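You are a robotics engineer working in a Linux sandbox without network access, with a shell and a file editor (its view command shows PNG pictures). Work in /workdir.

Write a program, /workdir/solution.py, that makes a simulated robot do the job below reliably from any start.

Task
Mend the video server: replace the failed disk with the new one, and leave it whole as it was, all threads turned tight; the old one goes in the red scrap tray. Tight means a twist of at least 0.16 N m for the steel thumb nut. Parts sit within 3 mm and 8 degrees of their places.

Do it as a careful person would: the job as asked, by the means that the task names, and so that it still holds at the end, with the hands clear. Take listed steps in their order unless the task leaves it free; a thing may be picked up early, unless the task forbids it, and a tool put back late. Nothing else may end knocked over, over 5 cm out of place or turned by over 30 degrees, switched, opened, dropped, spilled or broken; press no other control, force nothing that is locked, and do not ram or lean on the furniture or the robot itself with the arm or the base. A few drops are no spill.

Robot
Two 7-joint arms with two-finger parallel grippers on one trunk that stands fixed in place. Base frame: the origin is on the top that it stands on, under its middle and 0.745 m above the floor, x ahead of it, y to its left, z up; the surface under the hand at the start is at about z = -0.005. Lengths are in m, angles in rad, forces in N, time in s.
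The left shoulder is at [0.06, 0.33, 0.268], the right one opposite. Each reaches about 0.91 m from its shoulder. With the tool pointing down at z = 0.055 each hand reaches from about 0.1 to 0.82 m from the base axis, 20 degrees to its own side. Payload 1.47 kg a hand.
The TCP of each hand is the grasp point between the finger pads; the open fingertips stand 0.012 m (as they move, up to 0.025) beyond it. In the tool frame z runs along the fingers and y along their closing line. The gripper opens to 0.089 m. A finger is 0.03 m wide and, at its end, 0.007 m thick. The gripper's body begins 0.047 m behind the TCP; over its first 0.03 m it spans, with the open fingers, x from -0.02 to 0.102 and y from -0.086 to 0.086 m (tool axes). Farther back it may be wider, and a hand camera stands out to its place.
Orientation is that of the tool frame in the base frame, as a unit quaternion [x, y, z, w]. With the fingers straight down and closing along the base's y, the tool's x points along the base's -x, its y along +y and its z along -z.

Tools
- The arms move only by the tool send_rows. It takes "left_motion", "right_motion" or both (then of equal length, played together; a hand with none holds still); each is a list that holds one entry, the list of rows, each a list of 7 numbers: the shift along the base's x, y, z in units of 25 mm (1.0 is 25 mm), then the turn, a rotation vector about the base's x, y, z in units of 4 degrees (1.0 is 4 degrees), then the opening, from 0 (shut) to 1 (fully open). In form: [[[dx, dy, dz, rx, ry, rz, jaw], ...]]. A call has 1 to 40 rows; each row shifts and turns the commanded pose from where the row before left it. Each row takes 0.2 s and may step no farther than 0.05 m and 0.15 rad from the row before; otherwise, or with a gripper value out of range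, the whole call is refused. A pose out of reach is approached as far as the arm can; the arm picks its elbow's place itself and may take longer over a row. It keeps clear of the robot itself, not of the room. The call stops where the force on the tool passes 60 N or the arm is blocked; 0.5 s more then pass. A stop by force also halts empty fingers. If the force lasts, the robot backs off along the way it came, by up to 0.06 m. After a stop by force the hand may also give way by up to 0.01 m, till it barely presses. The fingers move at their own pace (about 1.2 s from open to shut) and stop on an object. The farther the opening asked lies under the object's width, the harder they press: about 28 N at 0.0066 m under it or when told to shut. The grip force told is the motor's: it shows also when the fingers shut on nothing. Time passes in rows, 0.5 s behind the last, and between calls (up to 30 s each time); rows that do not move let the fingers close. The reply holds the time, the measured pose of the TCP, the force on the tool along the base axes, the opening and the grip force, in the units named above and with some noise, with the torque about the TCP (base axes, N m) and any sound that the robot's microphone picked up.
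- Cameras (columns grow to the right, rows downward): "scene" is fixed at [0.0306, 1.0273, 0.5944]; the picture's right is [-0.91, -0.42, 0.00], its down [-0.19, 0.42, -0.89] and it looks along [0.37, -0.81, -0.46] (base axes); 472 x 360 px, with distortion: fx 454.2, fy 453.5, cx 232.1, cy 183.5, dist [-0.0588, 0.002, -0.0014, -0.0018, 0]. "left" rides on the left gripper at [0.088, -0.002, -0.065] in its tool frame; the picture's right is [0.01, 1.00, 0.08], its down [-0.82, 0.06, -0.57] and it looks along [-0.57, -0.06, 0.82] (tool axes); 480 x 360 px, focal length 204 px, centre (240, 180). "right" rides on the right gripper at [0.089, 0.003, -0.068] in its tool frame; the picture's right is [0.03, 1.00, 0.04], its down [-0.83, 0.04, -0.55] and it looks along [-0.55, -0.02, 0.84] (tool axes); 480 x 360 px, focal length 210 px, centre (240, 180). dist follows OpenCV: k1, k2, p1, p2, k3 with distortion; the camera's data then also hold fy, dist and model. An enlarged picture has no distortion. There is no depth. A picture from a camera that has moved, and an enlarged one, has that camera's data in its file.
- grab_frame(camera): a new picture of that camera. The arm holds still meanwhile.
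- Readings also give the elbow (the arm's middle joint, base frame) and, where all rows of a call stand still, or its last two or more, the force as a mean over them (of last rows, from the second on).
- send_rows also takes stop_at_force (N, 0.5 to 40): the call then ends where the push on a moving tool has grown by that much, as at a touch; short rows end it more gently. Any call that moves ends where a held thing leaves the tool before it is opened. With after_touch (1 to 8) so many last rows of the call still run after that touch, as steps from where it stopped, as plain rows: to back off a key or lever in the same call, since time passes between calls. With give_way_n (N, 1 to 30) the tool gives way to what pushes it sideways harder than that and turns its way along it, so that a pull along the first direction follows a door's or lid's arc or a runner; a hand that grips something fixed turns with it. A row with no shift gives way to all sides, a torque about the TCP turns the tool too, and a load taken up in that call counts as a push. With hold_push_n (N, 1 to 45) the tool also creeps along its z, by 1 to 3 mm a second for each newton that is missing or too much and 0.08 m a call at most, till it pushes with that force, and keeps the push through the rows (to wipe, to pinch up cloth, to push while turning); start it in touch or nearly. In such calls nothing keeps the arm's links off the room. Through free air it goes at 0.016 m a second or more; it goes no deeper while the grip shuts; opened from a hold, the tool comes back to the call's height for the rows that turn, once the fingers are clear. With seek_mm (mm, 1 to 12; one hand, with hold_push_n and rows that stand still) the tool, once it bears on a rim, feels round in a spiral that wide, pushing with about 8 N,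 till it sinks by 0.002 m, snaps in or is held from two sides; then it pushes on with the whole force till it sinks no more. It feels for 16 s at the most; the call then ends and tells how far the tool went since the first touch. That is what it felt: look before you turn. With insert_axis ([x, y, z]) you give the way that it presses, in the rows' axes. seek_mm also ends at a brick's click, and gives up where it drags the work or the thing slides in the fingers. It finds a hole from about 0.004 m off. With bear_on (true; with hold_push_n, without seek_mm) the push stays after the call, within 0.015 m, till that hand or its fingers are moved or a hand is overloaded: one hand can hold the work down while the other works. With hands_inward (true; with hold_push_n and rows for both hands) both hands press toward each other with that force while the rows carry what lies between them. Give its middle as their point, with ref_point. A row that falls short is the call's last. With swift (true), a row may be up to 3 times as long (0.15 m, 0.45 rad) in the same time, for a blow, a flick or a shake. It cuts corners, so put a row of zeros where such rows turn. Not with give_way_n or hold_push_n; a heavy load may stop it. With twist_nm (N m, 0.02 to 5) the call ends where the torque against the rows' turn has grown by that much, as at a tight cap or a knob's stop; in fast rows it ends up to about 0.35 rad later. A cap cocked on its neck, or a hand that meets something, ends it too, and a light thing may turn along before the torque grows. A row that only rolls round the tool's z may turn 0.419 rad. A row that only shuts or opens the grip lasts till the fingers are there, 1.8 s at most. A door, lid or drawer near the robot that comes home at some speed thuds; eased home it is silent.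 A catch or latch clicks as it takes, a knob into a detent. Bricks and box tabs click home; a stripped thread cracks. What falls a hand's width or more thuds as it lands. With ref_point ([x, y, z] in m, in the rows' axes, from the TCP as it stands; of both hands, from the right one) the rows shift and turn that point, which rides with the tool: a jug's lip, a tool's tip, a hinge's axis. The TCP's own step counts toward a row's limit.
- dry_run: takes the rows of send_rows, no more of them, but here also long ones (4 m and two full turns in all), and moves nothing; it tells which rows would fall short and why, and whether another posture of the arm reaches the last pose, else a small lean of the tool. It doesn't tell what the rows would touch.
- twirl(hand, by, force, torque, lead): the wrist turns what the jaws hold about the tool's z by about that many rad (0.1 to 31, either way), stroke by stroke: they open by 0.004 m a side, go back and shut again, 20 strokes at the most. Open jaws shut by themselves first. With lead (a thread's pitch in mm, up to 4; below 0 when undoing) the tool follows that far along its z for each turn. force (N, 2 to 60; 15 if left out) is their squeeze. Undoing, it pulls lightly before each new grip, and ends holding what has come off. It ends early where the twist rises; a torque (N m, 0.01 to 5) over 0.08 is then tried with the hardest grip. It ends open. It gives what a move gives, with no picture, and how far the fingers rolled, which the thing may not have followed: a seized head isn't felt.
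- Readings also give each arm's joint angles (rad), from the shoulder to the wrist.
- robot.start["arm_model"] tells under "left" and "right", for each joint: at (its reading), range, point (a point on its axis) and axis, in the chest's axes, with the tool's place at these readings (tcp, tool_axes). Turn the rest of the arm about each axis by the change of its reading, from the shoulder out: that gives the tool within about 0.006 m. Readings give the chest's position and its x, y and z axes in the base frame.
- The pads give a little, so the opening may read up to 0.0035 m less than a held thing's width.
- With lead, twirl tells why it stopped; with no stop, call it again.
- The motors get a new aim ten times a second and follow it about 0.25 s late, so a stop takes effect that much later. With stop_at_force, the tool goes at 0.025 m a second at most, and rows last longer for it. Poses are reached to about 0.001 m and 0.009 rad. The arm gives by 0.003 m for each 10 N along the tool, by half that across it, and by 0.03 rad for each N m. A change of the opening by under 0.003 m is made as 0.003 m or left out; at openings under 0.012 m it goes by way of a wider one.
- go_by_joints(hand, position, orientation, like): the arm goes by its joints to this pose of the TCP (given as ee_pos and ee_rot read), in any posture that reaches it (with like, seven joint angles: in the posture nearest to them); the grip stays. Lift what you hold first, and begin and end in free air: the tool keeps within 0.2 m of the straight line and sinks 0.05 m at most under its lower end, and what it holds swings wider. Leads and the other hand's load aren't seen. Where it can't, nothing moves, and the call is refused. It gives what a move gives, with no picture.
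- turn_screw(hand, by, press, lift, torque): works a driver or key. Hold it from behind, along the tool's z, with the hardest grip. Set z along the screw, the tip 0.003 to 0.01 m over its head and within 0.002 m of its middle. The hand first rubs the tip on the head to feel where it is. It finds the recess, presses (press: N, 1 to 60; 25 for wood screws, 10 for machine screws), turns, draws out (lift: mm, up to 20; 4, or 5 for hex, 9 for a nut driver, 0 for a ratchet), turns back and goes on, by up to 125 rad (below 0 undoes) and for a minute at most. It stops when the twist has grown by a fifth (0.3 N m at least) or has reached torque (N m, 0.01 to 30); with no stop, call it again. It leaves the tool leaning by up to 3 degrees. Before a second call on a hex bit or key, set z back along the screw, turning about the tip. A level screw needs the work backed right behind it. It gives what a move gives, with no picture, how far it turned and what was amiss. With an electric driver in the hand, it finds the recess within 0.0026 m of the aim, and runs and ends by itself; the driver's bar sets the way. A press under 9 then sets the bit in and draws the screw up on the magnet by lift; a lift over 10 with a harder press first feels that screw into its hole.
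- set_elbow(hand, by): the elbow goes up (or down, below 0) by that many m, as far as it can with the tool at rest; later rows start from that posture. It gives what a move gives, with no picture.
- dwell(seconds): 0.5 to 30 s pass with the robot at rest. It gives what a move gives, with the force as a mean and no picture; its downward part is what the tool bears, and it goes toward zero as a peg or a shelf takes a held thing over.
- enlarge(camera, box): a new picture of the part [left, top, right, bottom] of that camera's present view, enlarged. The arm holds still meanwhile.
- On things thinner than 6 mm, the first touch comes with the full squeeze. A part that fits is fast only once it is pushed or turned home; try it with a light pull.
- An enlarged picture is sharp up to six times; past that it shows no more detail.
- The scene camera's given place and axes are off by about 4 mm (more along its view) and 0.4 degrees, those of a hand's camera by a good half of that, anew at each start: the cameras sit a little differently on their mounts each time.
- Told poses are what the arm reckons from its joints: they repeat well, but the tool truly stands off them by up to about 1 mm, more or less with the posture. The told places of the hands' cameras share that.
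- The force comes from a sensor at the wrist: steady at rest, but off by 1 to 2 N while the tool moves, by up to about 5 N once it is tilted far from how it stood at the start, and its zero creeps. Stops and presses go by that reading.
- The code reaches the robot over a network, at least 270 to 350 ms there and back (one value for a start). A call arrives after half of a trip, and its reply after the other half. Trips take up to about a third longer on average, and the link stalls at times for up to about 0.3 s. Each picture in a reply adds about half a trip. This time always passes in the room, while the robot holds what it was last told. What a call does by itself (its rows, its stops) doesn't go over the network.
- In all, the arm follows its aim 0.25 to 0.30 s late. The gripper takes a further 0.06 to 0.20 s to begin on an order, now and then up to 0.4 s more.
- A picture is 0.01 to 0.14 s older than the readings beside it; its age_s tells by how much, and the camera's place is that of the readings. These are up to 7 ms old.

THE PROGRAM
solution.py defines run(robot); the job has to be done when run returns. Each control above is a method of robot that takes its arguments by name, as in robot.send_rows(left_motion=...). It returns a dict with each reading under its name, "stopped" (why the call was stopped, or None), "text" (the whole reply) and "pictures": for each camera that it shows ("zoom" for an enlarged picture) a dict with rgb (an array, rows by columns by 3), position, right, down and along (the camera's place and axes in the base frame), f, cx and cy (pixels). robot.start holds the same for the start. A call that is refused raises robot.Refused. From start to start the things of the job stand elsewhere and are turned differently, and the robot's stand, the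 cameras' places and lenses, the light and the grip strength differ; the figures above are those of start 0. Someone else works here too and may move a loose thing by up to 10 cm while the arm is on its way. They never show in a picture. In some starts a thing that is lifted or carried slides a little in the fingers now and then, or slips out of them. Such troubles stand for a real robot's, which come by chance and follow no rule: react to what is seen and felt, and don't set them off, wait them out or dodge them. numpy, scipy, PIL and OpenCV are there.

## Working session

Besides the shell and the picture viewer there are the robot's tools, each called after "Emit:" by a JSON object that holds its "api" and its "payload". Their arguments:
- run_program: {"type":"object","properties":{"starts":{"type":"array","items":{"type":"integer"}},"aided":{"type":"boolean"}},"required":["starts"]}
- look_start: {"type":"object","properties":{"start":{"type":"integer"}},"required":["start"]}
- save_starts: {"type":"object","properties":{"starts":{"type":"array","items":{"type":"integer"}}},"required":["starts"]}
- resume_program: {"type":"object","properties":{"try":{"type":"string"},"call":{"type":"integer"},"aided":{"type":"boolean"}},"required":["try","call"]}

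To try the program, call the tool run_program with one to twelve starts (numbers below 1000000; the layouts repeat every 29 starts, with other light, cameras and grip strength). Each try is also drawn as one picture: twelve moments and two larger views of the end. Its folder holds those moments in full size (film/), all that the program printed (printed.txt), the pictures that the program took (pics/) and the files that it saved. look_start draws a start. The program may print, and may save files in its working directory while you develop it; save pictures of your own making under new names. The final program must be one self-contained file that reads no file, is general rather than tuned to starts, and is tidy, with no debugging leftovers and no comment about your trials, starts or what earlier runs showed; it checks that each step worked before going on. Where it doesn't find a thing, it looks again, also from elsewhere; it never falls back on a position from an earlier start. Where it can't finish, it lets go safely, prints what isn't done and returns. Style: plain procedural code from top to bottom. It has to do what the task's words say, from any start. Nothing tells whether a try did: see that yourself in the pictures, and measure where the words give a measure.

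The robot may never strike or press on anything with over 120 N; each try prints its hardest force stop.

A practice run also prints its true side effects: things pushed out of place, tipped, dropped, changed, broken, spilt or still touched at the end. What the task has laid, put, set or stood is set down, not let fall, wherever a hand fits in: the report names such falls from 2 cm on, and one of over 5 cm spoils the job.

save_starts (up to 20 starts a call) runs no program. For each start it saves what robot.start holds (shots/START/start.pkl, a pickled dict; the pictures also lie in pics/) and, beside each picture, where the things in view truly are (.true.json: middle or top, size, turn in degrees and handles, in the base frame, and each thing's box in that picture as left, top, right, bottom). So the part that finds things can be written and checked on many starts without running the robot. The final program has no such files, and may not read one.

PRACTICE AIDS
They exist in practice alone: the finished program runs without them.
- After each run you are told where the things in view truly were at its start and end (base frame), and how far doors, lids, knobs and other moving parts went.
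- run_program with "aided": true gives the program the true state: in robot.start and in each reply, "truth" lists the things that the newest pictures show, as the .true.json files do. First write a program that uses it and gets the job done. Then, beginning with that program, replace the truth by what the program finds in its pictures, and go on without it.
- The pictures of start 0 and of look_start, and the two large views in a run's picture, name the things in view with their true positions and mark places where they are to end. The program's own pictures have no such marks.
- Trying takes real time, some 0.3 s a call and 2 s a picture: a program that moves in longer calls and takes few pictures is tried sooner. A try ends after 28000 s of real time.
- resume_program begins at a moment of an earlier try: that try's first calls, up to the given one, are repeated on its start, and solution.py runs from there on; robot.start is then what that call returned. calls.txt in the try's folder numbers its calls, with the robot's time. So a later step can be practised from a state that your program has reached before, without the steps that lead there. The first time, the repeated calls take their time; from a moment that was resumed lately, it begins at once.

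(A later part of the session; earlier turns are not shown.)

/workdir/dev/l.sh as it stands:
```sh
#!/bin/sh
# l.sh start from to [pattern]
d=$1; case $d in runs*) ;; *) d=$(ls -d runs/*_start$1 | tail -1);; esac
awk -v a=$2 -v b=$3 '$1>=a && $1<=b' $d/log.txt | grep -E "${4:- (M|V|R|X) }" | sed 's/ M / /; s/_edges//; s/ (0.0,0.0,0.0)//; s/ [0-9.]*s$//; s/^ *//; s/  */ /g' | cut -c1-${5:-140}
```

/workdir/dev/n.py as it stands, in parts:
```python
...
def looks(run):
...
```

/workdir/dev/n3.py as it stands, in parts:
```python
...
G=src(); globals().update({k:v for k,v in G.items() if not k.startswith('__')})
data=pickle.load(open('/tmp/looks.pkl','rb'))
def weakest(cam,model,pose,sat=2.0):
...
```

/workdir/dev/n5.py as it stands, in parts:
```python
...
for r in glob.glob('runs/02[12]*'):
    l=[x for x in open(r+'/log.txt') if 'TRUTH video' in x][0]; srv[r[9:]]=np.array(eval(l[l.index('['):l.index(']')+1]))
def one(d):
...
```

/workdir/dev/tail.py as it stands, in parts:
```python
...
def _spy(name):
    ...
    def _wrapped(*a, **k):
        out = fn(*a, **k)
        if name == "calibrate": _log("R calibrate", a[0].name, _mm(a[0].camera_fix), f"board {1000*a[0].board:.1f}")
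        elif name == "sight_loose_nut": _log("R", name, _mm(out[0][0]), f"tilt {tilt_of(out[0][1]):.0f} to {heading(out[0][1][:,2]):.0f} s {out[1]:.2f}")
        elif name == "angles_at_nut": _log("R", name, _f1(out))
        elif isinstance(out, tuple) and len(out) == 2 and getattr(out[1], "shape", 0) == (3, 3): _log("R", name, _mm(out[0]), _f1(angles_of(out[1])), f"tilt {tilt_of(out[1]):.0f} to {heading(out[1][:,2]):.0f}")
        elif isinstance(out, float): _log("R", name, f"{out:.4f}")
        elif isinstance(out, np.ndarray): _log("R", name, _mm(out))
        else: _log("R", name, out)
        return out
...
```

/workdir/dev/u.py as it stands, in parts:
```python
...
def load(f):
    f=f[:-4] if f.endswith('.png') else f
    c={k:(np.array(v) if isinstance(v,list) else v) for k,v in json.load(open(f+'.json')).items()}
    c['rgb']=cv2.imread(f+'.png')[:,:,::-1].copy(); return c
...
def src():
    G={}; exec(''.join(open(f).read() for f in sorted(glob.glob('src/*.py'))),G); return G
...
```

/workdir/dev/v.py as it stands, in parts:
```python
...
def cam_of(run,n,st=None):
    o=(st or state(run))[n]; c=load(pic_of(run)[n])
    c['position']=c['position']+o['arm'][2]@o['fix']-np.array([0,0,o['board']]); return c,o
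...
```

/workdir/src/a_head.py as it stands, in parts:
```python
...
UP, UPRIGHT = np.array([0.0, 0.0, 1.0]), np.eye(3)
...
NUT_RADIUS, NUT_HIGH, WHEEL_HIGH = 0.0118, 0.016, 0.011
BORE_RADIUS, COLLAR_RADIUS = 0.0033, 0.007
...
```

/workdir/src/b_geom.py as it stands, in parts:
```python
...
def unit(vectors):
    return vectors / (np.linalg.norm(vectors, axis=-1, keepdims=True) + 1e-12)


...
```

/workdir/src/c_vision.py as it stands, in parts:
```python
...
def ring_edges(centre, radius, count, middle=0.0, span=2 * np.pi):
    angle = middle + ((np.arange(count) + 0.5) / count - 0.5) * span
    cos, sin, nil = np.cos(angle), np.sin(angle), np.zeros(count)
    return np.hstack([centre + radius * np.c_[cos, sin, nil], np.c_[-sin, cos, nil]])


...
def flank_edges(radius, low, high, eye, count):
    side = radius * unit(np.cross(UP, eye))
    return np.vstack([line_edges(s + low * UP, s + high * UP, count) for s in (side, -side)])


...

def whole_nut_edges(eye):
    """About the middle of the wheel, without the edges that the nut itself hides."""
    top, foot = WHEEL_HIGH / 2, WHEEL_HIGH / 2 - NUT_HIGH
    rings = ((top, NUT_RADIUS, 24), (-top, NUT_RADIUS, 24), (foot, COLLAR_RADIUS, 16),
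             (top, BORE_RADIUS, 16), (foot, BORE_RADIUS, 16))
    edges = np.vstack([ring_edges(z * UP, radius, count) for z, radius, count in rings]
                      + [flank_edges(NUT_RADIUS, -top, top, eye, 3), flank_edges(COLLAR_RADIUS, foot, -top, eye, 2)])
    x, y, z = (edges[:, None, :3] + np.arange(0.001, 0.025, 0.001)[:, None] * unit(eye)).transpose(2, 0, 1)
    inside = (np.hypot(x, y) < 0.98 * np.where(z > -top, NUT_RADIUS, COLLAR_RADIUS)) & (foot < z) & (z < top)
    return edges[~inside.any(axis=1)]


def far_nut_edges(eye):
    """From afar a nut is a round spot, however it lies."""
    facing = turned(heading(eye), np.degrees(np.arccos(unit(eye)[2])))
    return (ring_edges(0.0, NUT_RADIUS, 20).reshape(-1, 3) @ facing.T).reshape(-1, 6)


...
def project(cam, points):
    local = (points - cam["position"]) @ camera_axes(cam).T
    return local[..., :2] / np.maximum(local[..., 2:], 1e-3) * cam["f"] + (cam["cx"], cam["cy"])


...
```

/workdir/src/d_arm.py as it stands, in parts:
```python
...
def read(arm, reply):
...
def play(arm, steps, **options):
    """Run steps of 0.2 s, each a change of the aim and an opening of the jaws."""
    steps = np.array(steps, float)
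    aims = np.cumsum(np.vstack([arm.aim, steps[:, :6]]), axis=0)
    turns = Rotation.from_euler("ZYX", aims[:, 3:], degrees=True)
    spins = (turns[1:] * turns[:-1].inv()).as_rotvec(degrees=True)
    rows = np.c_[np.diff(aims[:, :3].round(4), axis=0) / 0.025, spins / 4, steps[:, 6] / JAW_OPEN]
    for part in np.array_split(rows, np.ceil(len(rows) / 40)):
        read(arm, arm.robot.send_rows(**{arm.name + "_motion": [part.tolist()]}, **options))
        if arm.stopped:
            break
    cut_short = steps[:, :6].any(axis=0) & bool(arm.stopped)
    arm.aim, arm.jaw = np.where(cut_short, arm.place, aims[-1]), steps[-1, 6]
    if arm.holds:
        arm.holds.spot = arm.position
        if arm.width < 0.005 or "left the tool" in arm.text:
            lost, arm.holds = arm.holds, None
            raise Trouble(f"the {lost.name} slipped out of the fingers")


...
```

Emit:
{"api": "run_program", "payload": {"starts": [7,11,13,18,21,25], "aided": true}}

```text
start 7: the program ran to its end; ended at 1015 s after 539 calls; force stops 0; side effects: none; picture: runs/023_start7/film.png
truly, at the start (base frame, m): server lid middle [0.327, -0.014, 0.201], turned -97.0 degrees; new disk middle [0.314, -0.192, 0.088], turned 87.0 degrees; steel thumb nut middle [0.338, 0.079, 0.2], turned -97.0 degrees; steel thumb nut middle [0.316, -0.108, 0.2], turned -97.0 degrees; red scrap tray top [0.312, -0.345, 0.008], turned 89.0 degrees; video server middle [0.327, -0.014, 0.103], turned -97.0 degrees; grey kitting board middle [0.324, -0.002, 0.019], turned -93.0 degrees; red scrap tray middle [0.312, -0.345, 0.021], turned 89.0 degrees; green kitting board middle [0.509, -0.013, 0.733], turned -93.0 degrees; terminal block middle [0.421, 0.193, 0.746], turned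 -93.0 degrees; steel power box middle [0.509, -0.013, 0.771], turned -93.0 degrees; terminal block middle [0.423, 0.23, 0.746], turned -93.0 degrees; server leaflet middle [0.632, 0.333, 0.126], turned -96.0 degrees; terminal block middle [0.425, 0.267, 0.746], turned -93.0 degrees
truly, at the end (base frame, m): server lid middle [0.327, -0.014, 0.201], turned -97.0 degrees; new disk middle [0.314, -0.192, 0.088], turned 87.0 degrees; steel thumb nut middle [0.328, 0.053, 0.2], turned 47.0 degrees; steel thumb nut middle [0.316, -0.108, 0.2], turned -97.0 degrees; red scrap tray top [0.312, -0.345, 0.008], turned 89.0 degrees; red scrap tray middle [0.312, -0.345, 0.021], turned 89.0 degrees; video server middle [0.327, -0.014, 0.103], turned -97.0 degrees; terminal block middle [0.421, 0.193, 0.746], turned -93.0 degrees; terminal block middle [0.423, 0.23, 0.746], turned -93.0 degrees; green kitting board middle [0.509, -0.013, 0.733], turned -93.0 degrees; steel power box middle [0.509, -0.013, 0.771], turned -93.0 degrees; terminal block middle [0.425, 0.267, 0.746], turned -93.0 degrees; server leaflet middle [0.632, 0.333, 0.126], turned -96.0 degrees; grey kitting board middle [0.324, -0.002, 0.019], turned -93.0 degrees; terminal block middle [0.427, 0.304, 0.746], turned -93.0 degrees; teal t-shirt middle [0.474, -0.617, 0.039], its own corners (two of the hem, then the upper outer ends) [[0.466, -0.746, 0.0], [0.452, -0.604, -0.001], [0.595, -0.723, -0.001], [0.409, -0.689, -0.001]], the middle of its top edge [0.513, -0.486, 0.002], 13% lying open
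recover: the left nut slipped out of the fingers
recover: the left hand did not get where it was sent
recover: the left nut slipped out of the fingers
2 True 444; recover: the left nut was not found within reach
recover: the left nut was not found within reach
recover: the left nut was not found within reach
recover: the left nut was not found within reach
recover: the left nut was not found within reach
0 False 293;

start 11: the program ran to its end; ended at 846 s after 427 calls; force stops 0; side effects: none; picture: runs/023_start11/film.png
truly, at the start (base frame, m): server lid middle [0.4, 0.125, 0.198], turned -102.0 degrees; new disk middle [0.379, -0.069, 0.086], turned 87.0 degrees; steel thumb nut middle [0.419, 0.217, 0.197], turned -102.0 degrees; steel thumb nut middle [0.381, 0.033, 0.197], turned -102.0 degrees; red scrap tray top [0.384, -0.203, 0.005], turned 85.0 degrees; video server middle [0.4, 0.125, 0.101], turned -102.0 degrees
truly, at the end (base frame, m): server lid middle [0.4, 0.125, 0.198], turned -102.0 degrees; new disk middle [0.379, -0.069, 0.085], turned 87.0 degrees; steel thumb nut middle [0.399, 0.197, 0.201], turned -87.0 degrees; steel thumb nut middle [0.381, 0.033, 0.197], turned -102.0 degrees; red scrap tray top [0.384, -0.203, 0.005], turned 85.0 degrees; video server middle [0.4, 0.125, 0.101], turned -102.0 degrees; grey kitting board middle [0.39, 0.12, 0.016], turned -93.0 degrees; red scrap tray middle [0.384, -0.203, 0.019], turned 85.0 degrees; teal t-shirt middle [0.538, -0.495, 0.036], its own corners (two of the hem, then the upper outer ends) [[0.53, -0.624, -0.003], [0.516, -0.482, -0.004], [0.659, -0.602, -0.004], [0.473, -0.567, -0.004]], the middle of its top edge [0.578, -0.365, 0.0], 13%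 lying open; server leaflet middle [0.693, 0.435, 0.124], turned -93.0 degrees; grey tote middle [0.559, -0.496, 0.036], turned -3.0 degrees
1 True 53; 3 True 141; recover: the left nut was not found within reach
recover: the left nut was not found within reach
recover: the left nut was not found within reach
recover: the left nut was not found within reach
recover: the left nut was not found within reach
0 False 345;

start 13: the program ran to its end; ended at 812 s after 311 calls; force stops 0; side effects: the hand isn't clear of nvr lid; picture: runs/023_start13/film.png
truly, at the start (base frame, m): server lid middle [0.34, 0.094, 0.205], turned -85.0 degrees; new disk middle [0.356, -0.096, 0.092], turned 95.0 degrees; steel thumb nut middle [0.332, 0.187, 0.204], turned -85.0 degrees; steel thumb nut middle [0.348, 0.0, 0.204], turned -85.0 degrees; red scrap tray top [0.386, -0.221, 0.012], turned 91.0 degrees; video server middle [0.34, 0.094, 0.107], turned -85.0 degrees
truly, at the end (base frame, m): server lid middle [0.34, 0.094, 0.205], turned -85.0 degrees; new disk middle [0.356, -0.096, 0.092], turned 95.0 degrees; steel thumb nut middle [0.345, 0.195, 0.204], turned -113.0 degrees; steel thumb nut middle [0.348, 0.0, 0.204], turned -85.0 degrees; red scrap tray top [0.386, -0.221, 0.012], turned 91.0 degrees; video server middle [0.34, 0.094, 0.107], turned -85.0 degrees; grey kitting board middle [0.34, 0.094, 0.023], turned -85.0 degrees; red scrap tray middle [0.386, -0.221, 0.026], turned 91.0 degrees; server leaflet middle [0.605, 0.442, 0.13], turned -83.0 degrees; teal t-shirt middle [0.574, -0.495, 0.043], its own corners (two of the hem, then the upper outer ends) [[0.584, -0.623, 0.004], [0.55, -0.485, 0.003], [0.708, -0.583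, 0.003], [0.519, -0.575, 0.003]], the middle of its top edge [0.594, -0.36, 0.006], 13% lying open; grey tote middle [0.594, -0.492, 0.044], turned 5.0 degrees
0 True 50; recover: the left nut slipped out of the fingers
2 True 292; recover: the fingers did not close on the left nut
recover: the fingers did not get down beside the left nut
recover: the fingers did not get down beside the left nut
recover: the fingers did not close on the left nut
recover: the fingers did not close on the left nut
3 False 157;

start 18: the program ran to its end; ended at 693 s after 466 calls; force stops 0; side effects: none; picture: runs/023_start18/film.png
truly, at the start (base frame, m): server lid middle [0.297, 0.167, 0.198], turned -85.0 degrees; new disk middle [0.314, -0.009, 0.086], turned 94.0 degrees; steel thumb nut middle [0.289, 0.26, 0.197], turned -79.0 degrees; steel thumb nut middle [0.305, 0.073, 0.197], turned -85.0 degrees; red scrap tray top [0.323, -0.154, 0.005], turned 94.0 degrees; teal t-shirt middle [0.525, -0.411, 0.036], its own corners (two of the hem, then the upper outer ends) [[0.533, -0.539, -0.003], [0.502, -0.401, -0.004], [0.658, -0.501, -0.004], [0.47, -0.491, -0.004]], the middle of its top edge [0.548, -0.276, 0.0], 13% lying open; terminal block middle [0.37, 0.386, 0.744], turned -86.0 degrees; terminal block middle [0.368, 0.423, 0.744], turned -86.0 degrees; grey tote middle [0.546, -0.409, 0.034], turned 4.0 degrees; terminal block middle [0.365, 0.46, 0.744], turned -86.0 degrees; green kitting board middle [0.484, 0.193, 0.731], turned -86.0 degrees; terminal block middle [0.363, 0.497, 0.744], turned -86.0 degrees; steel power box middle [0.484, 0.193, 0.769], turned -86.0 degrees; video server middle [0.297, 0.167, 0.101], turned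 -85.0 degrees; terminal block middle [0.36, 0.534, 0.744], turned -86.0 degrees; grey kitting board middle [0.3, 0.18, 0.016], turned -86.0 degrees
truly, at the end (base frame, m): server lid middle [0.297, 0.167, 0.198], turned -85.0 degrees; new disk middle [0.314, -0.009, 0.086], turned 94.0 degrees; steel thumb nut middle [0.304, 0.067, 0.213], turned -5.0 degrees; steel thumb nut middle [0.305, 0.073, 0.197], turned -85.0 degrees; red scrap tray top [0.323, -0.154, 0.005], turned 94.0 degrees; video server middle [0.297, 0.167, 0.101], turned -85.0 degrees; grey kitting board middle [0.3, 0.18, 0.016], turned -86.0 degrees; teal t-shirt middle [0.525, -0.411, 0.036], its own corners (two of the hem, then the upper outer ends) [[0.533, -0.539, -0.003], [0.502, -0.401, -0.004], [0.658, -0.501, -0.004], [0.47, -0.491, -0.004]], the middle of its top edge [0.548, -0.276, 0.0], 13% lying open; red scrap tray middle [0.323, -0.154, 0.019], turned 94.0 degrees; grey tote middle [0.546, -0.409, 0.034], turned 4.0 degrees
recover: the left nut was not found within reach
recover: the left nut was not found within reach
recover: the left nut was not found within reach
recover: the left nut was not found within reach
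recover: the left nut was not found within reach
1 False 495;

start 21: the program ran to its end; ended at 1052 s after 409 calls; force stops 0; side effects: recorder board is still touched; nvr nut0 was dropped, not set down; picture: runs/023_start21/film.png
truly, at the start (base frame, m): server lid middle [0.295, 0.098, 0.205], turned -89.0 degrees; new disk middle [0.297, -0.092, 0.092], turned 91.0 degrees; steel thumb nut middle [0.294, 0.192, 0.204], turned -89.0 degrees; steel thumb nut middle [0.296, 0.004, 0.204], turned -89.0 degrees; red scrap tray top [0.306, -0.229, 0.012], turned -96.0 degrees; video server middle [0.295, 0.098, 0.107], turned -89.0 degrees; brass thumb nut middle [0.373, -0.187, 0.746], turned -89.0 degrees; relay middle [0.372, -0.117, 0.752], turned -89.0 degrees; grey kitting board middle [0.295, 0.098, 0.023], turned -89.0 degrees; red scrap tray middle [0.306, -0.229, 0.026], turned -96.0 degrees; green kitting board middle [0.48, 0.099, 0.737], turned -89.0 degrees; steel power box middle [0.48, 0.099, 0.775], turned -89.0 degrees; terminal block middle [0.378, 0.298, 0.75], turned -89.0 degrees; terminal block middle [0.378, 0.335, 0.75], turned -89.0 degrees
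truly, at the end (base frame, m): server lid middle [0.295, 0.098, 0.205], turned -89.0 degrees; new disk middle [0.297, -0.092, 0.092], turned 91.0 degrees; steel thumb nut middle [0.295, 0.232, 0.016], turned -39.0 degrees; steel thumb nut middle [0.296, 0.004, 0.204], turned -89.0 degrees; red scrap tray top [0.306, -0.229, 0.012], turned -96.0 degrees; video server middle [0.295, 0.098, 0.107], turned -89.0 degrees; grey kitting board middle [0.295, 0.098, 0.023], turned -89.0 degrees; red scrap tray middle [0.306, -0.229, 0.026], turned -96.0 degrees; server leaflet middle [0.585, 0.466, 0.13], turned -88.0 degrees; teal t-shirt middle [0.485, -0.506, 0.043], its own corners (two of the hem, then the upper outer ends) [[0.486, -0.635, 0.003], [0.462, -0.495, 0.003], [0.613, -0.604, 0.003], [0.425, -0.582, 0.003]], the middle of its top edge [0.516, -0.373, 0.006], 13% lying open; grey tote middle [0.506, -0.505, 0.042], turned 1.0 degrees; brass thumb nut middle [0.373, -0.187, 0.746], turned -89.0 degrees
0 True 51; 2 True 191; 1 True 182; recover: the fingers did not get down beside the left nut
recover: the fingers did not get down beside the left nut
recover: the fingers did not get down beside the left nut
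recover: the fingers did not get down beside the left nut
recover: the fingers did not get down beside the left nut
3 False 245;

start 25: the program ran to its end; ended at 1566 s after 864 calls; force stops 0; side effects: the hand isn't clear of nvr lid; nvr nut0 was dropped, not set down; picture: runs/023_start25/film.png
truly, at the start (base frame, m): server lid middle [0.367, 0.072, 0.207], turned -94.0 degrees; new disk middle [0.349, -0.097, 0.094], turned 85.0 degrees; steel thumb nut middle [0.374, 0.166, 0.206], turned -94.0 degrees; steel thumb nut middle [0.361, -0.021, 0.206], turned -94.0 degrees; red scrap tray top [0.337, -0.242, 0.014], turned 85.0 degrees; video server middle [0.367, 0.072, 0.109], turned -94.0 degrees; green kitting board middle [0.549, 0.077, 0.739], turned -95.0 degrees; red scrap tray middle [0.337, -0.242, 0.026], turned 85.0 degrees; grey kitting board middle [0.364, 0.092, 0.025], turned -95.0 degrees
truly, at the end (base frame, m): server lid middle [0.367, 0.073, 0.207], turned -94.0 degrees; new disk middle [0.349, -0.097, 0.094], turned 85.0 degrees; steel thumb nut middle [0.361, -0.021, 0.206], turned -94.0 degrees; red scrap tray top [0.337, -0.242, 0.014], turned 85.0 degrees; video server middle [0.367, 0.073, 0.109], turned -94.0 degrees; grey kitting board middle [0.364, 0.092, 0.025], turned -95.0 degrees; red scrap tray middle [0.337, -0.242, 0.026], turned 85.0 degrees; teal t-shirt middle [0.499, -0.526, 0.044], its own corners (two of the hem, then the upper outer ends) [[0.488, -0.654, 0.005], [0.477, -0.513, 0.005], [0.617, -0.635, 0.005], [0.432, -0.597, 0.005]], the middle of its top edge [0.541, -0.397, 0.008], 13% lying open; grey tote middle [0.52, -0.527, 0.043], turned -5.0 degrees
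2 True 356; recover: the left nut is not loose
3 True 349; recover: the left nut was not found within reach
recover: the left nut was not found within reach
recover: the left nut was not found within reach
recover: the left nut was not found within reach
recover: the left nut was not found within reach
1 False 476;
```

```bash
cd /workdir && cat > dev/d.py <<'E'
# digest of nut recoveries: d.py run from to
import sys,re
run,a,b=sys.argv[1],int(sys.argv[2]),int(sys.argv[3]); last=None; miss=0
for l in open(run+'/log.txt'):
    w=l.split()
    if not w or not w[0].isdigit() or not a<=int(w[0])<=b: continue
    t=' '.join(w[2:]); 
    if 'TRUTH steel' in t:
        key=t[22:]
        seen=globals().setdefault('S',[])
        if key not in seen[-3:]: seen.append(key); print(w[0],' true',key)
    elif 'R sight_loose_nut' in t:
        if float(w[-1])>0.3: print(w[0],t[18:],f'(after {miss} weak)' if miss else ''); miss=0
        else: miss+=1
    elif 'angles_at' in t or t.startswith('X'): print(w[0],t[2:])
    elif re.search(r'set_jaw<(grasp|let_go)|land<|lower<reach',t) and not 'lower<land' in t or 'left the' in t: print(w[0],re.sub(r' F\(.*?\) T\S+','',t[4:])[:100])
E
python3 dev/d.py runs/023_start7 60 260 | head -90
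```

```text
60 land<pick_up_nut (366.4,181.1,24.5) (263.5,-0.0,-0.2) w35.9
62 set_jaw<grasp (366.4,181.1,29.4) (263.5,0.2,-0.2) w24.1
67 DROP 2
71  true [0.402, 0.216, 0.012] -145.0 180
71  true [0.316, -0.108, 0.199] -97.0 0
76 (399.5,215.2,8.0) tilt 180 to 1 s 0.78 
76 angles_at_nut (263.6,0.0)
78 lower<reach_loose_nut (399.6,214.9,62.6) (263.4,-0.0,-0.3) w50.0
79 (401.7,215.1,4.7) tilt 180 to -19 s 0.57 
82 land<pick_up_nut (402.7,220.5,24.7) (263.4,-0.0,-0.2) w35.9
84 set_jaw<grasp (402.0,220.8,26.6) (263.4,-0.0,-0.3) w23.3
86 move<rise (401.9,220.5,177.8) (263.4,0.0,0.0) w0.0 heard: thud|stopped in row 7 (left hand): the hel
86 TROUBLE the left nut slipped out of the fingers
89  true [0.393, 0.206, 0.012] -93.0 180
94 (391.5,204.6,8.0) tilt 180 to 3 s 0.77 
94 angles_at_nut (263.5,0.0)
96 lower<reach_loose_nut (391.9,204.2,62.6) (263.2,-0.0,-0.2) w49.6
97 (393.3,204.7,4.5) tilt 180 to -42 s 0.57 
100 land<pick_up_nut (394.9,210.3,24.7) (263.4,0.0,0.2) w35.5
102 set_jaw<grasp (394.6,210.2,26.4) (263.3,0.0,0.0) w24.1
107 TROUBLE the left hand did not get where it was sent
110 set_jaw<let_go (393.8,210.5,27.0) (263.4,-0.1,0.1) w35.9
118 (391.0,204.5,8.0) tilt 180 to -10 s 0.80 
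118 angles_at_nut (263.5,0.0)
120 lower<reach_loose_nut (391.0,204.4,62.3) (263.4,0.0,0.0) w49.6
121 (393.2,204.5,4.4) tilt 180 to -34 s 0.54 
124 land<pick_up_nut (394.3,210.7,24.4) (263.4,0.0,0.0) w35.5
126 set_jaw<grasp (393.7,209.7,26.3) (263.4,0.0,0.0) w24.1
131 land<set_down (334.5,285.6,24.3) (90.2,69.9,0.1) w24.1
132 set_jaw<let_go (335.3,285.4,23.3) (89.9,69.6,0.1) w35.9
136  true [0.337, 0.275, 0.016] 177.0 90
137 (336.2,272.1,8.0) tilt 45 to 113 s 0.34 
141 (341.9,272.0,8.0) tilt 0 to 0 s 0.33 (after 1 weak)
156 (337.6,271.1,8.0) tilt 90 to -93 s 0.53 (after 12 weak)
156 angles_at_nut (87.4,0.0)
158 lower<reach_loose_nut (337.6,271.2,62.4) (87.2,-0.1,0.2) w49.6
159 (337.3,269.7,15.5) tilt 90 to -93 s 0.55 
162 land<pick_up_nut (337.6,264.0,24.9) (87.2,-0.1,0.1) w35.5
164 set_jaw<grasp (336.3,264.2,26.9) (87.2,-0.1,0.2) w22.9
167 lower<land (334.8,285.7,93.0) (90.2,70.1,0.5) w0.0 heard: thud|stopped in row 9 (left hand): the hel
167 TROUBLE the left nut slipped out of the fingers
170  true [0.323, 0.325, 0.012] 129.0 180
170  true [0.316, -0.108, 0.199] -97.0 0
175 (321.5,323.2,8.0) tilt 180 to 3 s 0.75 
175 angles_at_nut (263.5,0.0)
177 lower<reach_loose_nut (320.9,323.4,62.2) (263.4,-0.2,0.2) w49.6
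178 (323.6,323.6,4.9) tilt 180 to -42 s 0.59 
181 land<pick_up_nut (324.8,329.8,24.6) (263.4,0.0,0.2) w35.5
183 set_jaw<grasp (324.5,329.7,26.5) (263.4,-0.2,0.2) w23.3
188 land<set_down (334.8,285.5,24.9) (90.1,69.9,0.3) w23.3
189 set_jaw<let_go (334.7,285.3,23.9) (90.1,69.9,0.3) w35.5
193  true [0.335, 0.275, 0.016] 0.0 90
194 (336.8,276.0,8.0) tilt 45 to -168 s 0.35 
198 (338.7,272.9,8.0) tilt 0 to 0 s 0.35 (after 1 weak)
211 (335.1,270.9,8.0) tilt 90 to -90 s 0.55 (after 10 weak)
211 angles_at_nut (90.2,0.0)
213 lower<reach_loose_nut (334.9,271.1,62.5) (89.8,0.1,0.6) w50.0
214 (334.6,269.8,15.6) tilt 90 to -90 s 0.59 
217 land<pick_up_nut (335.5,263.8,24.7) (90.0,-0.1,0.4) w35.9
219 set_jaw<grasp (334.7,264.1,26.8) (90.0,0.1,0.6) w22.9
223 land<set_down (334.7,286.2,25.2) (89.6,70.0,-0.2) w22.9
224 set_jaw<let_go (334.3,285.1,24.4) (89.6,70.0,-0.2) w35.9
228  true [0.335, 0.279, 0.012] 45.0 0
228  true [0.316, -0.108, 0.2] -97.0 0
229 (333.4,278.7,8.0) tilt 0 to 0 s 0.74 
229 angles_at_nut (263.5,0.0)
231 lower<reach_loose_nut (333.0,278.4,62.0) (263.4,0.1,-0.1) w50.0
232 (334.6,279.6,11.6) tilt 0 to 0 s 0.64 
235 land<pick_up_nut (335.4,279.2,24.6) (263.4,0.2,-0.0) w35.9
237 set_jaw<grasp (334.8,279.0,29.5) (263.4,0.2,-0.0) w23.7
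238 angles_at_nut (263.5,0.0)
242 land<set_down (365.1,180.3,29.5) (263.8,0.1,0.2) w23.7
243 set_jaw<let_go (365.1,180.2,27.8) (263.8,0.0,0.3) w35.5
246  true [0.365, 0.18, 0.012] 45.0 0
247 (363.9,179.9,8.0) tilt 0 to 0 s 0.69 
247 angles_at_nut (263.5,0.0)
249 lower<reach_loose_nut (364.5,179.8,62.3) (263.5,0.0,0.0) w50.0
250 (365.1,180.8,11.7) tilt 0 to 0 s 0.62 
253 land<pick_up_nut (365.7,180.7,24.6) (263.5,0.0,0.0) w35.9
255 set_jaw<grasp (365.3,181.2,28.9) (263.5,0.0,0.0) w23.7
259 DROP 0
```

```bash
cd /workdir && sh dev/l.sh runs/023_start7 103 108 " M "; echo; python3 dev/d.py runs/023_start7 259 320 | head -12; echo 11; n=$(grep "DROP 0" runs/023_start11/log.txt | awk '{print $1}'); python3 dev/d.py runs/023_start11 $n $((n+60)) | head -14; echo 13;  n=$(grep "DROP 3" runs/023_start13/log.txt | awk '{print $1}'); python3 dev/d.py runs/023_start13 $n $((n+30)) | head -20; echo 21;  n=$(grep "DROP 3" runs/023_start21/log.txt | awk '{print $1}'); python3 dev/d.py runs/023_start21 $n $((n+50)) | head -14; echo 25;  n=$(grep "DROP 1" runs/023_start25/log.txt | awk '{print $1}'); python3 dev/d.py runs/023_start25 $n $((n+100)) | head -14
```

```text
103 303 l lifts_free<pick_up_nut (394.3,210.0,35.6) (263.3,0.0,0.0) F(0.4,0.2,-0.8) T0.00 w24.1 
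104 306 l move<rise (394.2,210.4,255.0) (263.2,0.0,0.0) F(0.7,-0.2,-0.8) T0.00 w24.1 
105 311 l move<travel (357.5,256.9,254.6) (155.4,43.8,0.1) F(0.2,-0.7,-0.7) T0.08 w24.1 left hand out of reach, approached as far as the arm
106 312 l move<travel (357.6,257.0,254.8) (155.5,43.7,0.3) F(0.3,-0.6,-0.6) T0.06 w24.1 left hand out of reach, approached as far as the arm
107 313 l move<travel (357.6,257.0,254.8) (155.5,43.7,0.3) F(0.1,-0.5,-0.6) T0.06 w24.1 left hand out of reach, approached as far as the arm
108 318 l move<back_off (393.7,211.0,254.8) (263.5,-0.2,0.0) F(0.9,0.2,-0.8) T0.00 w24.1 

259 DROP 0
262  true [0.328, 0.053, 0.2] 47.0 0
262  true [0.316, -0.108, 0.2] -97.0 0
274 (243.9,-26.1,8.0) tilt 45 to 65 s 0.32 (after 5 weak)
291 (405.9,30.5,8.0) tilt 45 to -178 s 0.31 (after 12 weak)
298 (327.4,51.6,198.0) tilt 0 to 0 s 0.73 (after 4 weak)
301 (153.9,-11.9,8.0) tilt 45 to 18 s 0.31 (after 2 weak)
302 (153.9,-12.0,8.0) tilt 45 to 18 s 0.31 
312 TROUBLE the left nut was not found within reach
11
187 DROP 0
190  true [0.399, 0.197, 0.201] -87.0 90
190  true [0.381, 0.033, 0.197] -102.0 0
196 (479.4,216.2,8.0) tilt 0 to 0 s 0.35 (after 1 weak)
205 (395.4,195.8,198.0) tilt 90 to -177 s 0.56 (after 6 weak)
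205 angles_at_nut (258.2,0.0)
207 lower<reach_loose_nut (395.5,195.3,252.9) (258.2,-0.0,-0.2) w49.9
228 (393.9,196.1,198.0) tilt 90 to -178 s 0.54 (after 13 weak)
228 angles_at_nut (258.2,0.0)
230 lower<reach_loose_nut (394.2,196.3,252.5) (258.0,-0.0,-0.2) w49.9
231 (393.5,191.2,194.3) tilt 45 to 142 s 0.33 
231 TROUBLE the left nut was not found within reach
239 (397.7,197.0,198.0) tilt 90 to -176 s 0.37 
240 (479.4,216.4,8.0) tilt 0 to 0 s 0.34 
13
228 DROP 3
232  true [0.348, 0.195, 0.204] -117.0 0
232  true [0.348, 0.0, 0.204] -85.0 0
237 (347.7,195.6,198.0) tilt 0 to 0 s 0.79 
237 angles_at_nut (275.0,0.0)
239 lower<reach_loose_nut (347.3,195.6,252.7) (274.8,-0.1,-0.1) w49.9
240 (347.7,195.5,198.9) tilt 0 to 0 s 0.66 
243 land<pick_up_nut (348.2,195.7,221.9) (274.7,-0.1,-0.1) w36.0
245 set_jaw<grasp (348.0,195.3,228.5) (274.8,-0.1,-0.1) w0.0 stopped in row 1 (left hand): the held thin
246 set_jaw<grasp (348.0,195.3,228.4) (274.8,-0.1,-0.1) w36.0
246 TROUBLE the fingers did not close on the left nut
250  true [0.35, 0.195, 0.204] -117.0 0
255 (349.9,195.6,198.0) tilt 0 to 0 s 0.75 
255 angles_at_nut (275.0,0.0)
257 lower<reach_loose_nut (350.3,195.7,253.0) (274.8,-0.2,-0.1) w49.6
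258 (349.8,195.4,198.9) tilt 0 to 0 s 0.70 
21
292 DROP 3
296  true [0.295, 0.232, 0.016] -39.0 180
296  true [0.296, 0.004, 0.204] -89.0 0
301 (297.0,237.9,8.0) tilt 45 to -107 s 0.31 
308 (294.3,233.0,8.0) tilt 0 to 0 s 0.72 (after 4 weak)
308 angles_at_nut (270.4,-25.0)
310 lower<reach_loose_nut (294.8,243.2,60.6) (270.3,-25.1,-0.3) w50.6
311 (295.1,234.2,7.1) tilt 180 to 2 s 0.49 
314 land<pick_up_nut (295.7,245.2,28.9) (270.2,-25.0,-0.2) w35.2
314 TROUBLE the fingers did not get down beside the left nut
323 (323.8,217.7,8.0) tilt 45 to -77 s 0.31 (after 1 weak)
330 (294.1,232.5,8.0) tilt 0 to 0 s 0.68 (after 4 weak)
330 angles_at_nut (270.3,-25.0)
332 lower<reach_loose_nut (294.5,242.9,60.2) (270.0,-25.2,-0.2) w49.6
25
409 DROP 1
412  true [0.319, -0.054, 0.022] 59.0 90
412  true [0.361, -0.021, 0.206] -94.0 0
450 (446.6,63.2,8.0) tilt 45 to 170 s 0.31 (after 29 weak)
472 (436.7,347.7,8.0) tilt 45 to 87 s 0.32 (after 19 weak)
473 (443.9,347.3,8.0) tilt 45 to 87 s 0.33 
477 (232.3,24.2,8.0) tilt 90 to -80 s 0.36 (after 1 weak)
478 (243.9,136.7,8.0) tilt 90 to 74 s 0.34 
486 (279.1,-181.8,8.0) tilt 45 to -26 s 0.31 (after 7 weak)
496 (102.2,-273.1,8.0) tilt 0 to 0 s 0.31 (after 9 weak)
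496 angles_at_nut (-3.5,0.0)
498 lower<reach_loose_nut (232.4,24.4,62.2) (-3.6,0.1,0.1) w49.5
499 TROUBLE the left nut was not found within reach
```

```bash
cd /workdir && for s in 7 11 13 18 21 25; do echo -n "$s: "; grep -E "lifts_free<pick|left the to" runs/023_start$s/log.txt | awk '{ if ($0 ~ /left the to/) printf "SLIP@%s%s ", $2,$6; else {split($6,a,","); printf "%s:z%s%s ", $2,a[3],$10} }'; echo; done; n=$(grep -m1 "slipped" runs/023_start13/log.txt | awk '{print $1}'); sh dev/l.sh runs/023_start13 $((n-8)) $n " (M|R) "; sh dev/l.sh runs/023_start7 84 86 " M "; sh dev/l.sh runs/023_start7 164 167 " M "; python3 dev/v.py runs/023_start11:208,231 runs/023_start7:159
```

```text
7: 199:z38.0)w24.1 258:z36.1)w23.3 SLIP@260(401.9,220.5,177.8) 303:z35.6)w24.1 374:z35.3)w24.1 459:z35.7)w22.9 SLIP@469(334.8,285.7,93.0) 509:z35.8)w23.3 590:z35.7)w22.9 644:z37.9)w23.7 702:z37.9)w23.7 
11: 202:z38.1)w23.9 245:z226.2)w23.9 302:z38.4)w23.9 370:z39.7)w23.7 434:z38.4)w23.1 492:z38.2)w23.1 
13: 200:z38.1)w24.0 240:z225.9)w23.7 296:z38.1)w23.7 354:z35.0)w23.7 SLIP@362(342.0,386.7,254.4) 401:z35.8)w23.7 471:z35.3)w24.8 532:z35.5)w23.7 588:z37.9)w24.0 645:z37.6)w24.0 SLIP@684(348.0,195.3,228.5) 
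18: 188:z38.4)w24.1 
21: 219:z38.0)w24.0 260:z226.6)w23.0 316:z38.5)w23.0 377:z35.6)w23.0 454:z35.9)w23.0 508:z38.6)w23.0 566:z38.5)w23.0 610:z224.5)w23.7 684:z35.9)w23.0 738:z38.4)w23.0 796:z38.5)w23.0 
25: 213:z39.4)w23.7 270:z38.5)w23.7 330:z35.4)w23.1 391:z35.9)w24.3 451:z35.7)w24.3 572:z35.7)w23.1 628:z38.0)w23.7 685:z38.0)w23.7 754:z219.4)w23.1 797:z35.7)w23.1 858:z36.0)w24.3 966:z35.3)w23.1 1024:z38.6)w23.7 1081:z38.3)w23.7 
121 342 R sight_loose_nut (346.6,361.8,4.3) tilt 180 to -11 s 0.51
122 344 l move<travel (346.4,367.1,62.7) (274.9,-0.1,0.1) F(-0.2,-0.5,-0.2) T-0.01 w35.5 
123 348 l lower<land (346.7,367.7,24.7) (274.9,-0.1,0.1) F(-0.3,-0.2,1.1) T-0.01 w35.5 STOP 10
124 349 l land<pick_up_nut (346.8,367.7,24.6) (274.9,0.0,0.0) F(-0.9,-0.5,3.1) T0.01 w35.5 
125 350 l move<travel (345.7,368.2,26.3) (274.9,-0.1,0.1) F(-0.1,0.0,-0.1) T-0.01 w35.5 
126 352 l set_jaw<grasp (345.9,368.3,26.3) (274.9,-0.1,0.1) F(0.1,0.0,-0.4) T0.00 w23.7 
127 354 l lifts_free<pick_up_nut (346.5,368.3,35.0) (274.9,-0.1,0.1) F(0.0,-0.2,-1.1) T-0.01 w23.7 
128 356 l move<rise (346.1,367.4,255.6) (274.9,-0.0,0.2) F(0.0,-0.1,-0.1) T0.00 w23.7 
129 362 l move<travel (342.0,386.7,254.4) (145.0,49.0,-0.0) F(0.3,0.7,-0.4) T-0.09 w0.0 heard: thud|stopped in row 23 (left hand): the held 
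84 256 l set_jaw<grasp (402.0,220.8,26.6) (263.4,-0.0,-0.3) F(0.5,0.0,-0.5) T0.00 w23.3 
85 258 l lifts_free<pick_up_nut (402.5,221.0,36.1) (263.4,-0.0,-0.3) F(0.6,0.0,-0.8) T0.00 w23.3 
86 260 l move<rise (401.9,220.5,177.8) (263.4,0.0,0.0) F(0.5,0.0,-0.4) T0.01 w0.0 heard: thud|stopped in row 7 (left hand): the held thing l
164 457 l set_jaw<grasp (336.3,264.2,26.9) (87.2,-0.1,0.2) F(1.1,-0.1,-0.6) T0.00 w22.9 
165 459 l lifts_free<pick_up_nut (337.2,264.1,35.7) (87.2,-0.1,0.2) F(1.2,0.0,-0.9) T0.00 w22.9 
166 462 l move<travel (335.0,286.0,255.5) (90.2,70.1,0.5) F(1.5,-0.2,0.2) T-0.21 w22.9 
167 469 l lower<land (334.8,285.7,93.0) (90.2,70.1,0.5) F(1.6,-0.6,0.8) T-0.22 w0.0 heard: thud|stopped in row 9 (left hand): the held thing
```

View /workdir/dev/s.png

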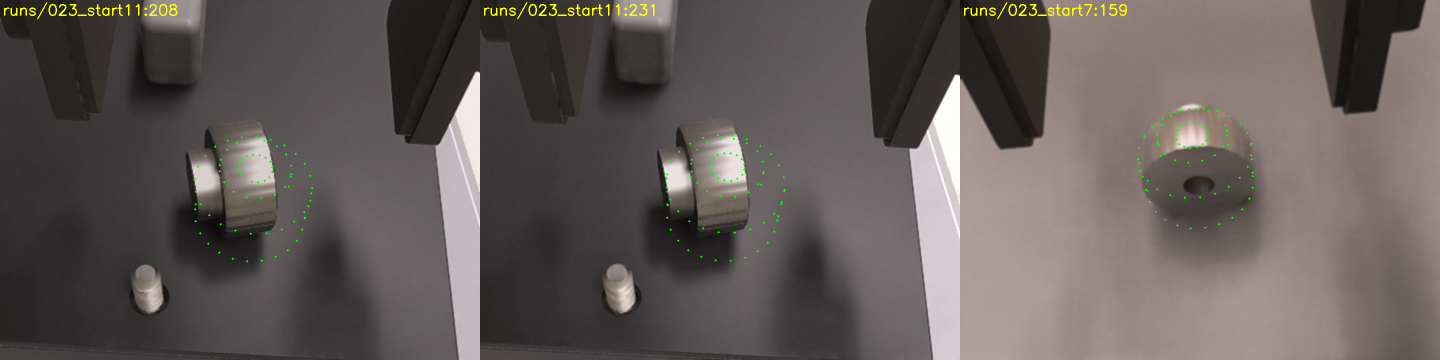

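```bash
cd /workdir && cat > dev/n2.py <<'E'
import sys; sys.path.insert(0,'dev')
from n import *
import pickle,os,random
data=[]
for r in sorted(glob.glob('runs/02[13-9]*')):
    l=[x for x in open(r+'/log.txt') if 'TRUTH video' in x][0]; sx=eval(l[l.index('['):l.index(']')+1])[0]; seen=set()
    for run,n,top,hit,s,st in looks(r):
        spot=top-[0,0,0.008 if '021' in r else 0.0055]
        if hit is not None and np.linalg.norm(hit[0]-spot)>0.016: continue
        if hit is None and top[0]>sx+0.2: continue
        c,o=cam_of(run,n,st); key=tuple((np.r_[spot/0.01,c['position']/0.03]).round())
        if key in seen: continue
        seen.add(key); data.append((run[5:8]+'/'+run[14:],n,spot,hit,c))
pickle.dump(data,open('/tmp/looks.pkl','wb')); print(len(data),sum(d[3] is not None for d in data))
E
python3 dev/n2.py
cat > dev/n5.py <<'E'
import sys; sys.path.insert(0,'dev')
from u import *
import pickle,time,warnings; warnings.simplefilter('ignore')
from multiprocessing import Pool
cv2.setNumThreads(1)
G=src(); data=pickle.load(open('/tmp/looks.pkl','rb'))
def one(d):
    run,n,spot,hit,cam=d; close=np.linalg.norm(cam['position']-spot)<0.2
    G['picture']=lambda *a:cam
    pose,s=G['sight_loose_nut'](None,spot,G['SHIFT_SPIN' if close else 'SLIDE_SPIN']); cam.pop('fields')
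    return run,n,hit,round(float(s),2),round(G['tilt_of'](pose[1])),close
with Pool(2) as P: R=P.map(one,data)
for close in (0,1):
    for tilt in (0,45,90,180):
        v=sorted((r[3],r[4],r[0],r[1]) for r in R if r[2] is not None and abs(r[2][1]-tilt)<20 and r[5]==close)
        if v: print(close,tilt,len(v),'med',v[len(v)//2][0],[x[0] for x in v[:8]],'wrong',[x for x in v if x[1]!=tilt][:8])
print('neg',sorted(((r[3],r[4],r[0],r[1]) for r in R if r[2] is None),reverse=True)[:10])
E
python3 dev/n5.py
python3 - <<'E'
s=open('/workdir/src/c_vision.py').read()
i=s.index('def whole_nut_edges'); j=s.index('def far_nut_edges')
s=s[:i]+'''def whole_nut_edges(eye):
    """About the middle of the wheel, without the edges that are seen end-on or that the nut itself hides."""
    top, foot, ray = WHEEL_HIGH / 2, WHEEL_HIGH / 2 - NUT_HIGH, unit(eye)
    parts = [ring_edges(top * UP, NUT_RADIUS, 24), ring_edges(-top * UP, NUT_RADIUS, 24),
             ring_edges(foot * UP, COLLAR_RADIUS, 16),
             flank_edges(NUT_RADIUS, 0.001 - top, top - 0.001, eye, 5),
             flank_edges(COLLAR_RADIUS, foot + 0.001, -top - 0.001, eye, 2)]
    if abs(ray[2]) > 0.3:
        parts += [ring_edges(z * UP, BORE_RADIUS, 16) for z in (top, foot)]
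    edges = np.vstack(parts)
    x, y, z = (edges[:, None, :3] + np.arange(0.001, 0.025, 0.001)[:, None] * ray).transpose(2, 0, 1)
    inside = (np.hypot(x, y) < 0.98 * np.where(z > -top, NUT_RADIUS, COLLAR_RADIUS)) & (foot < z) & (z < top)
    return edges[~inside.any(axis=1) & (np.abs(edges[:, 3:] @ ray) < 0.88)]


'''+s[j:]
open('/workdir/src/c_vision.py','w').write(s)
E
echo NEW; python3 dev/n5.py
```

```text
596 124
0 0 27 med 0.79 [0.68, 0.69, 0.74, 0.75, 0.75, 0.75, 0.75, 0.77] wrong []
0 45 5 med 0.59 [0.57, 0.59, 0.59, 0.59, 0.59] wrong []
0 90 29 med 0.37 [0.27, 0.31, 0.32, 0.34, 0.34, 0.34, 0.34, 0.35] wrong [(0.27, 45, '023/25', 655), (0.31, 0, '021/18', 106), (0.32, 45, '021/18', 119), (0.34, 0, '023/7', 141), (0.34, 45, '023/21', 142), (0.34, 45, '023/7', 137), (0.35, 0, '023/7', 198), (0.35, 45, '023/25', 122)]
0 180 12 med 0.77 [0.31, 0.67, 0.72, 0.72, 0.75, 0.75, 0.77, 0.77] wrong [(0.31, 45, '023/21', 301), (0.72, 0, '023/21', 308), (0.8, 0, '023/13', 118), (0.82, 0, '023/21', 360)]
1 0 25 med 0.66 [0.57, 0.59, 0.59, 0.61, 0.61, 0.63, 0.63, 0.63] wrong []
1 45 3 med 0.62 [0.37, 0.62, 0.66] wrong []
1 90 12 med 0.49 [0.27, 0.3, 0.33, 0.46, 0.46, 0.48, 0.49, 0.5] wrong [(0.27, 45, '023/11', 208), (0.33, 45, '023/11', 231)]
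1 180 11 med 0.56 [0.47, 0.49, 0.51, 0.51, 0.56, 0.56, 0.56, 0.57] wrong []
neg [(0.75, 180, '023/25', 103), (0.59, 180, '023/25', 106), (0.42, 45, '021/11', 81), (0.39, 45, '023/11', 326), (0.38, 45, '023/11', 332), (0.36, 90, '023/25', 477), (0.36, 90, '023/18', 86), (0.36, 0, '023/11', 409), (0.35, 90, '023/18', 131), (0.35, 45, '023/21', 345)]
NEW
0 0 27 med 0.8 [0.7, 0.7, 0.72, 0.73, 0.73, 0.74, 0.74, 0.75] wrong []
0 45 5 med 0.59 [0.56, 0.58, 0.59, 0.59, 0.59] wrong []
0 90 29 med 0.52 [0.33, 0.35, 0.38, 0.4, 0.44, 0.45, 0.46, 0.46] wrong [(0.38, 45, '021/11', 75)]
0 180 12 med 0.77 [0.29, 0.69, 0.7, 0.74, 0.75, 0.77, 0.77, 0.78] wrong [(0.29, 0, '023/21', 301), (0.69, 0, '023/21', 308), (0.87, 0, '023/21', 360)]
1 0 25 med 0.65 [0.58, 0.59, 0.59, 0.6, 0.6, 0.6, 0.61, 0.61] wrong []
1 45 3 med 0.65 [0.37, 0.65, 0.66] wrong [(0.37, 90, '023/25', 166)]
1 90 12 med 0.51 [0.44, 0.47, 0.48, 0.49, 0.5, 0.5, 0.51, 0.55] wrong []
1 180 11 med 0.59 [0.49, 0.52, 0.54, 0.58, 0.59, 0.59, 0.59, 0.59] wrong []
neg [(0.75, 180, '023/25', 103), (0.59, 180, '023/25', 106), (0.47, 90, '023/25', 477), (0.47, 90, '023/11', 130), (0.46, 45, '023/25', 472), (0.41, 90, '023/25', 442), (0.41, 90, '023/11', 264), (0.4, 90, '023/18', 128), (0.4, 45, '023/11', 326), (0.4, 45, '021/7', 95)]
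```

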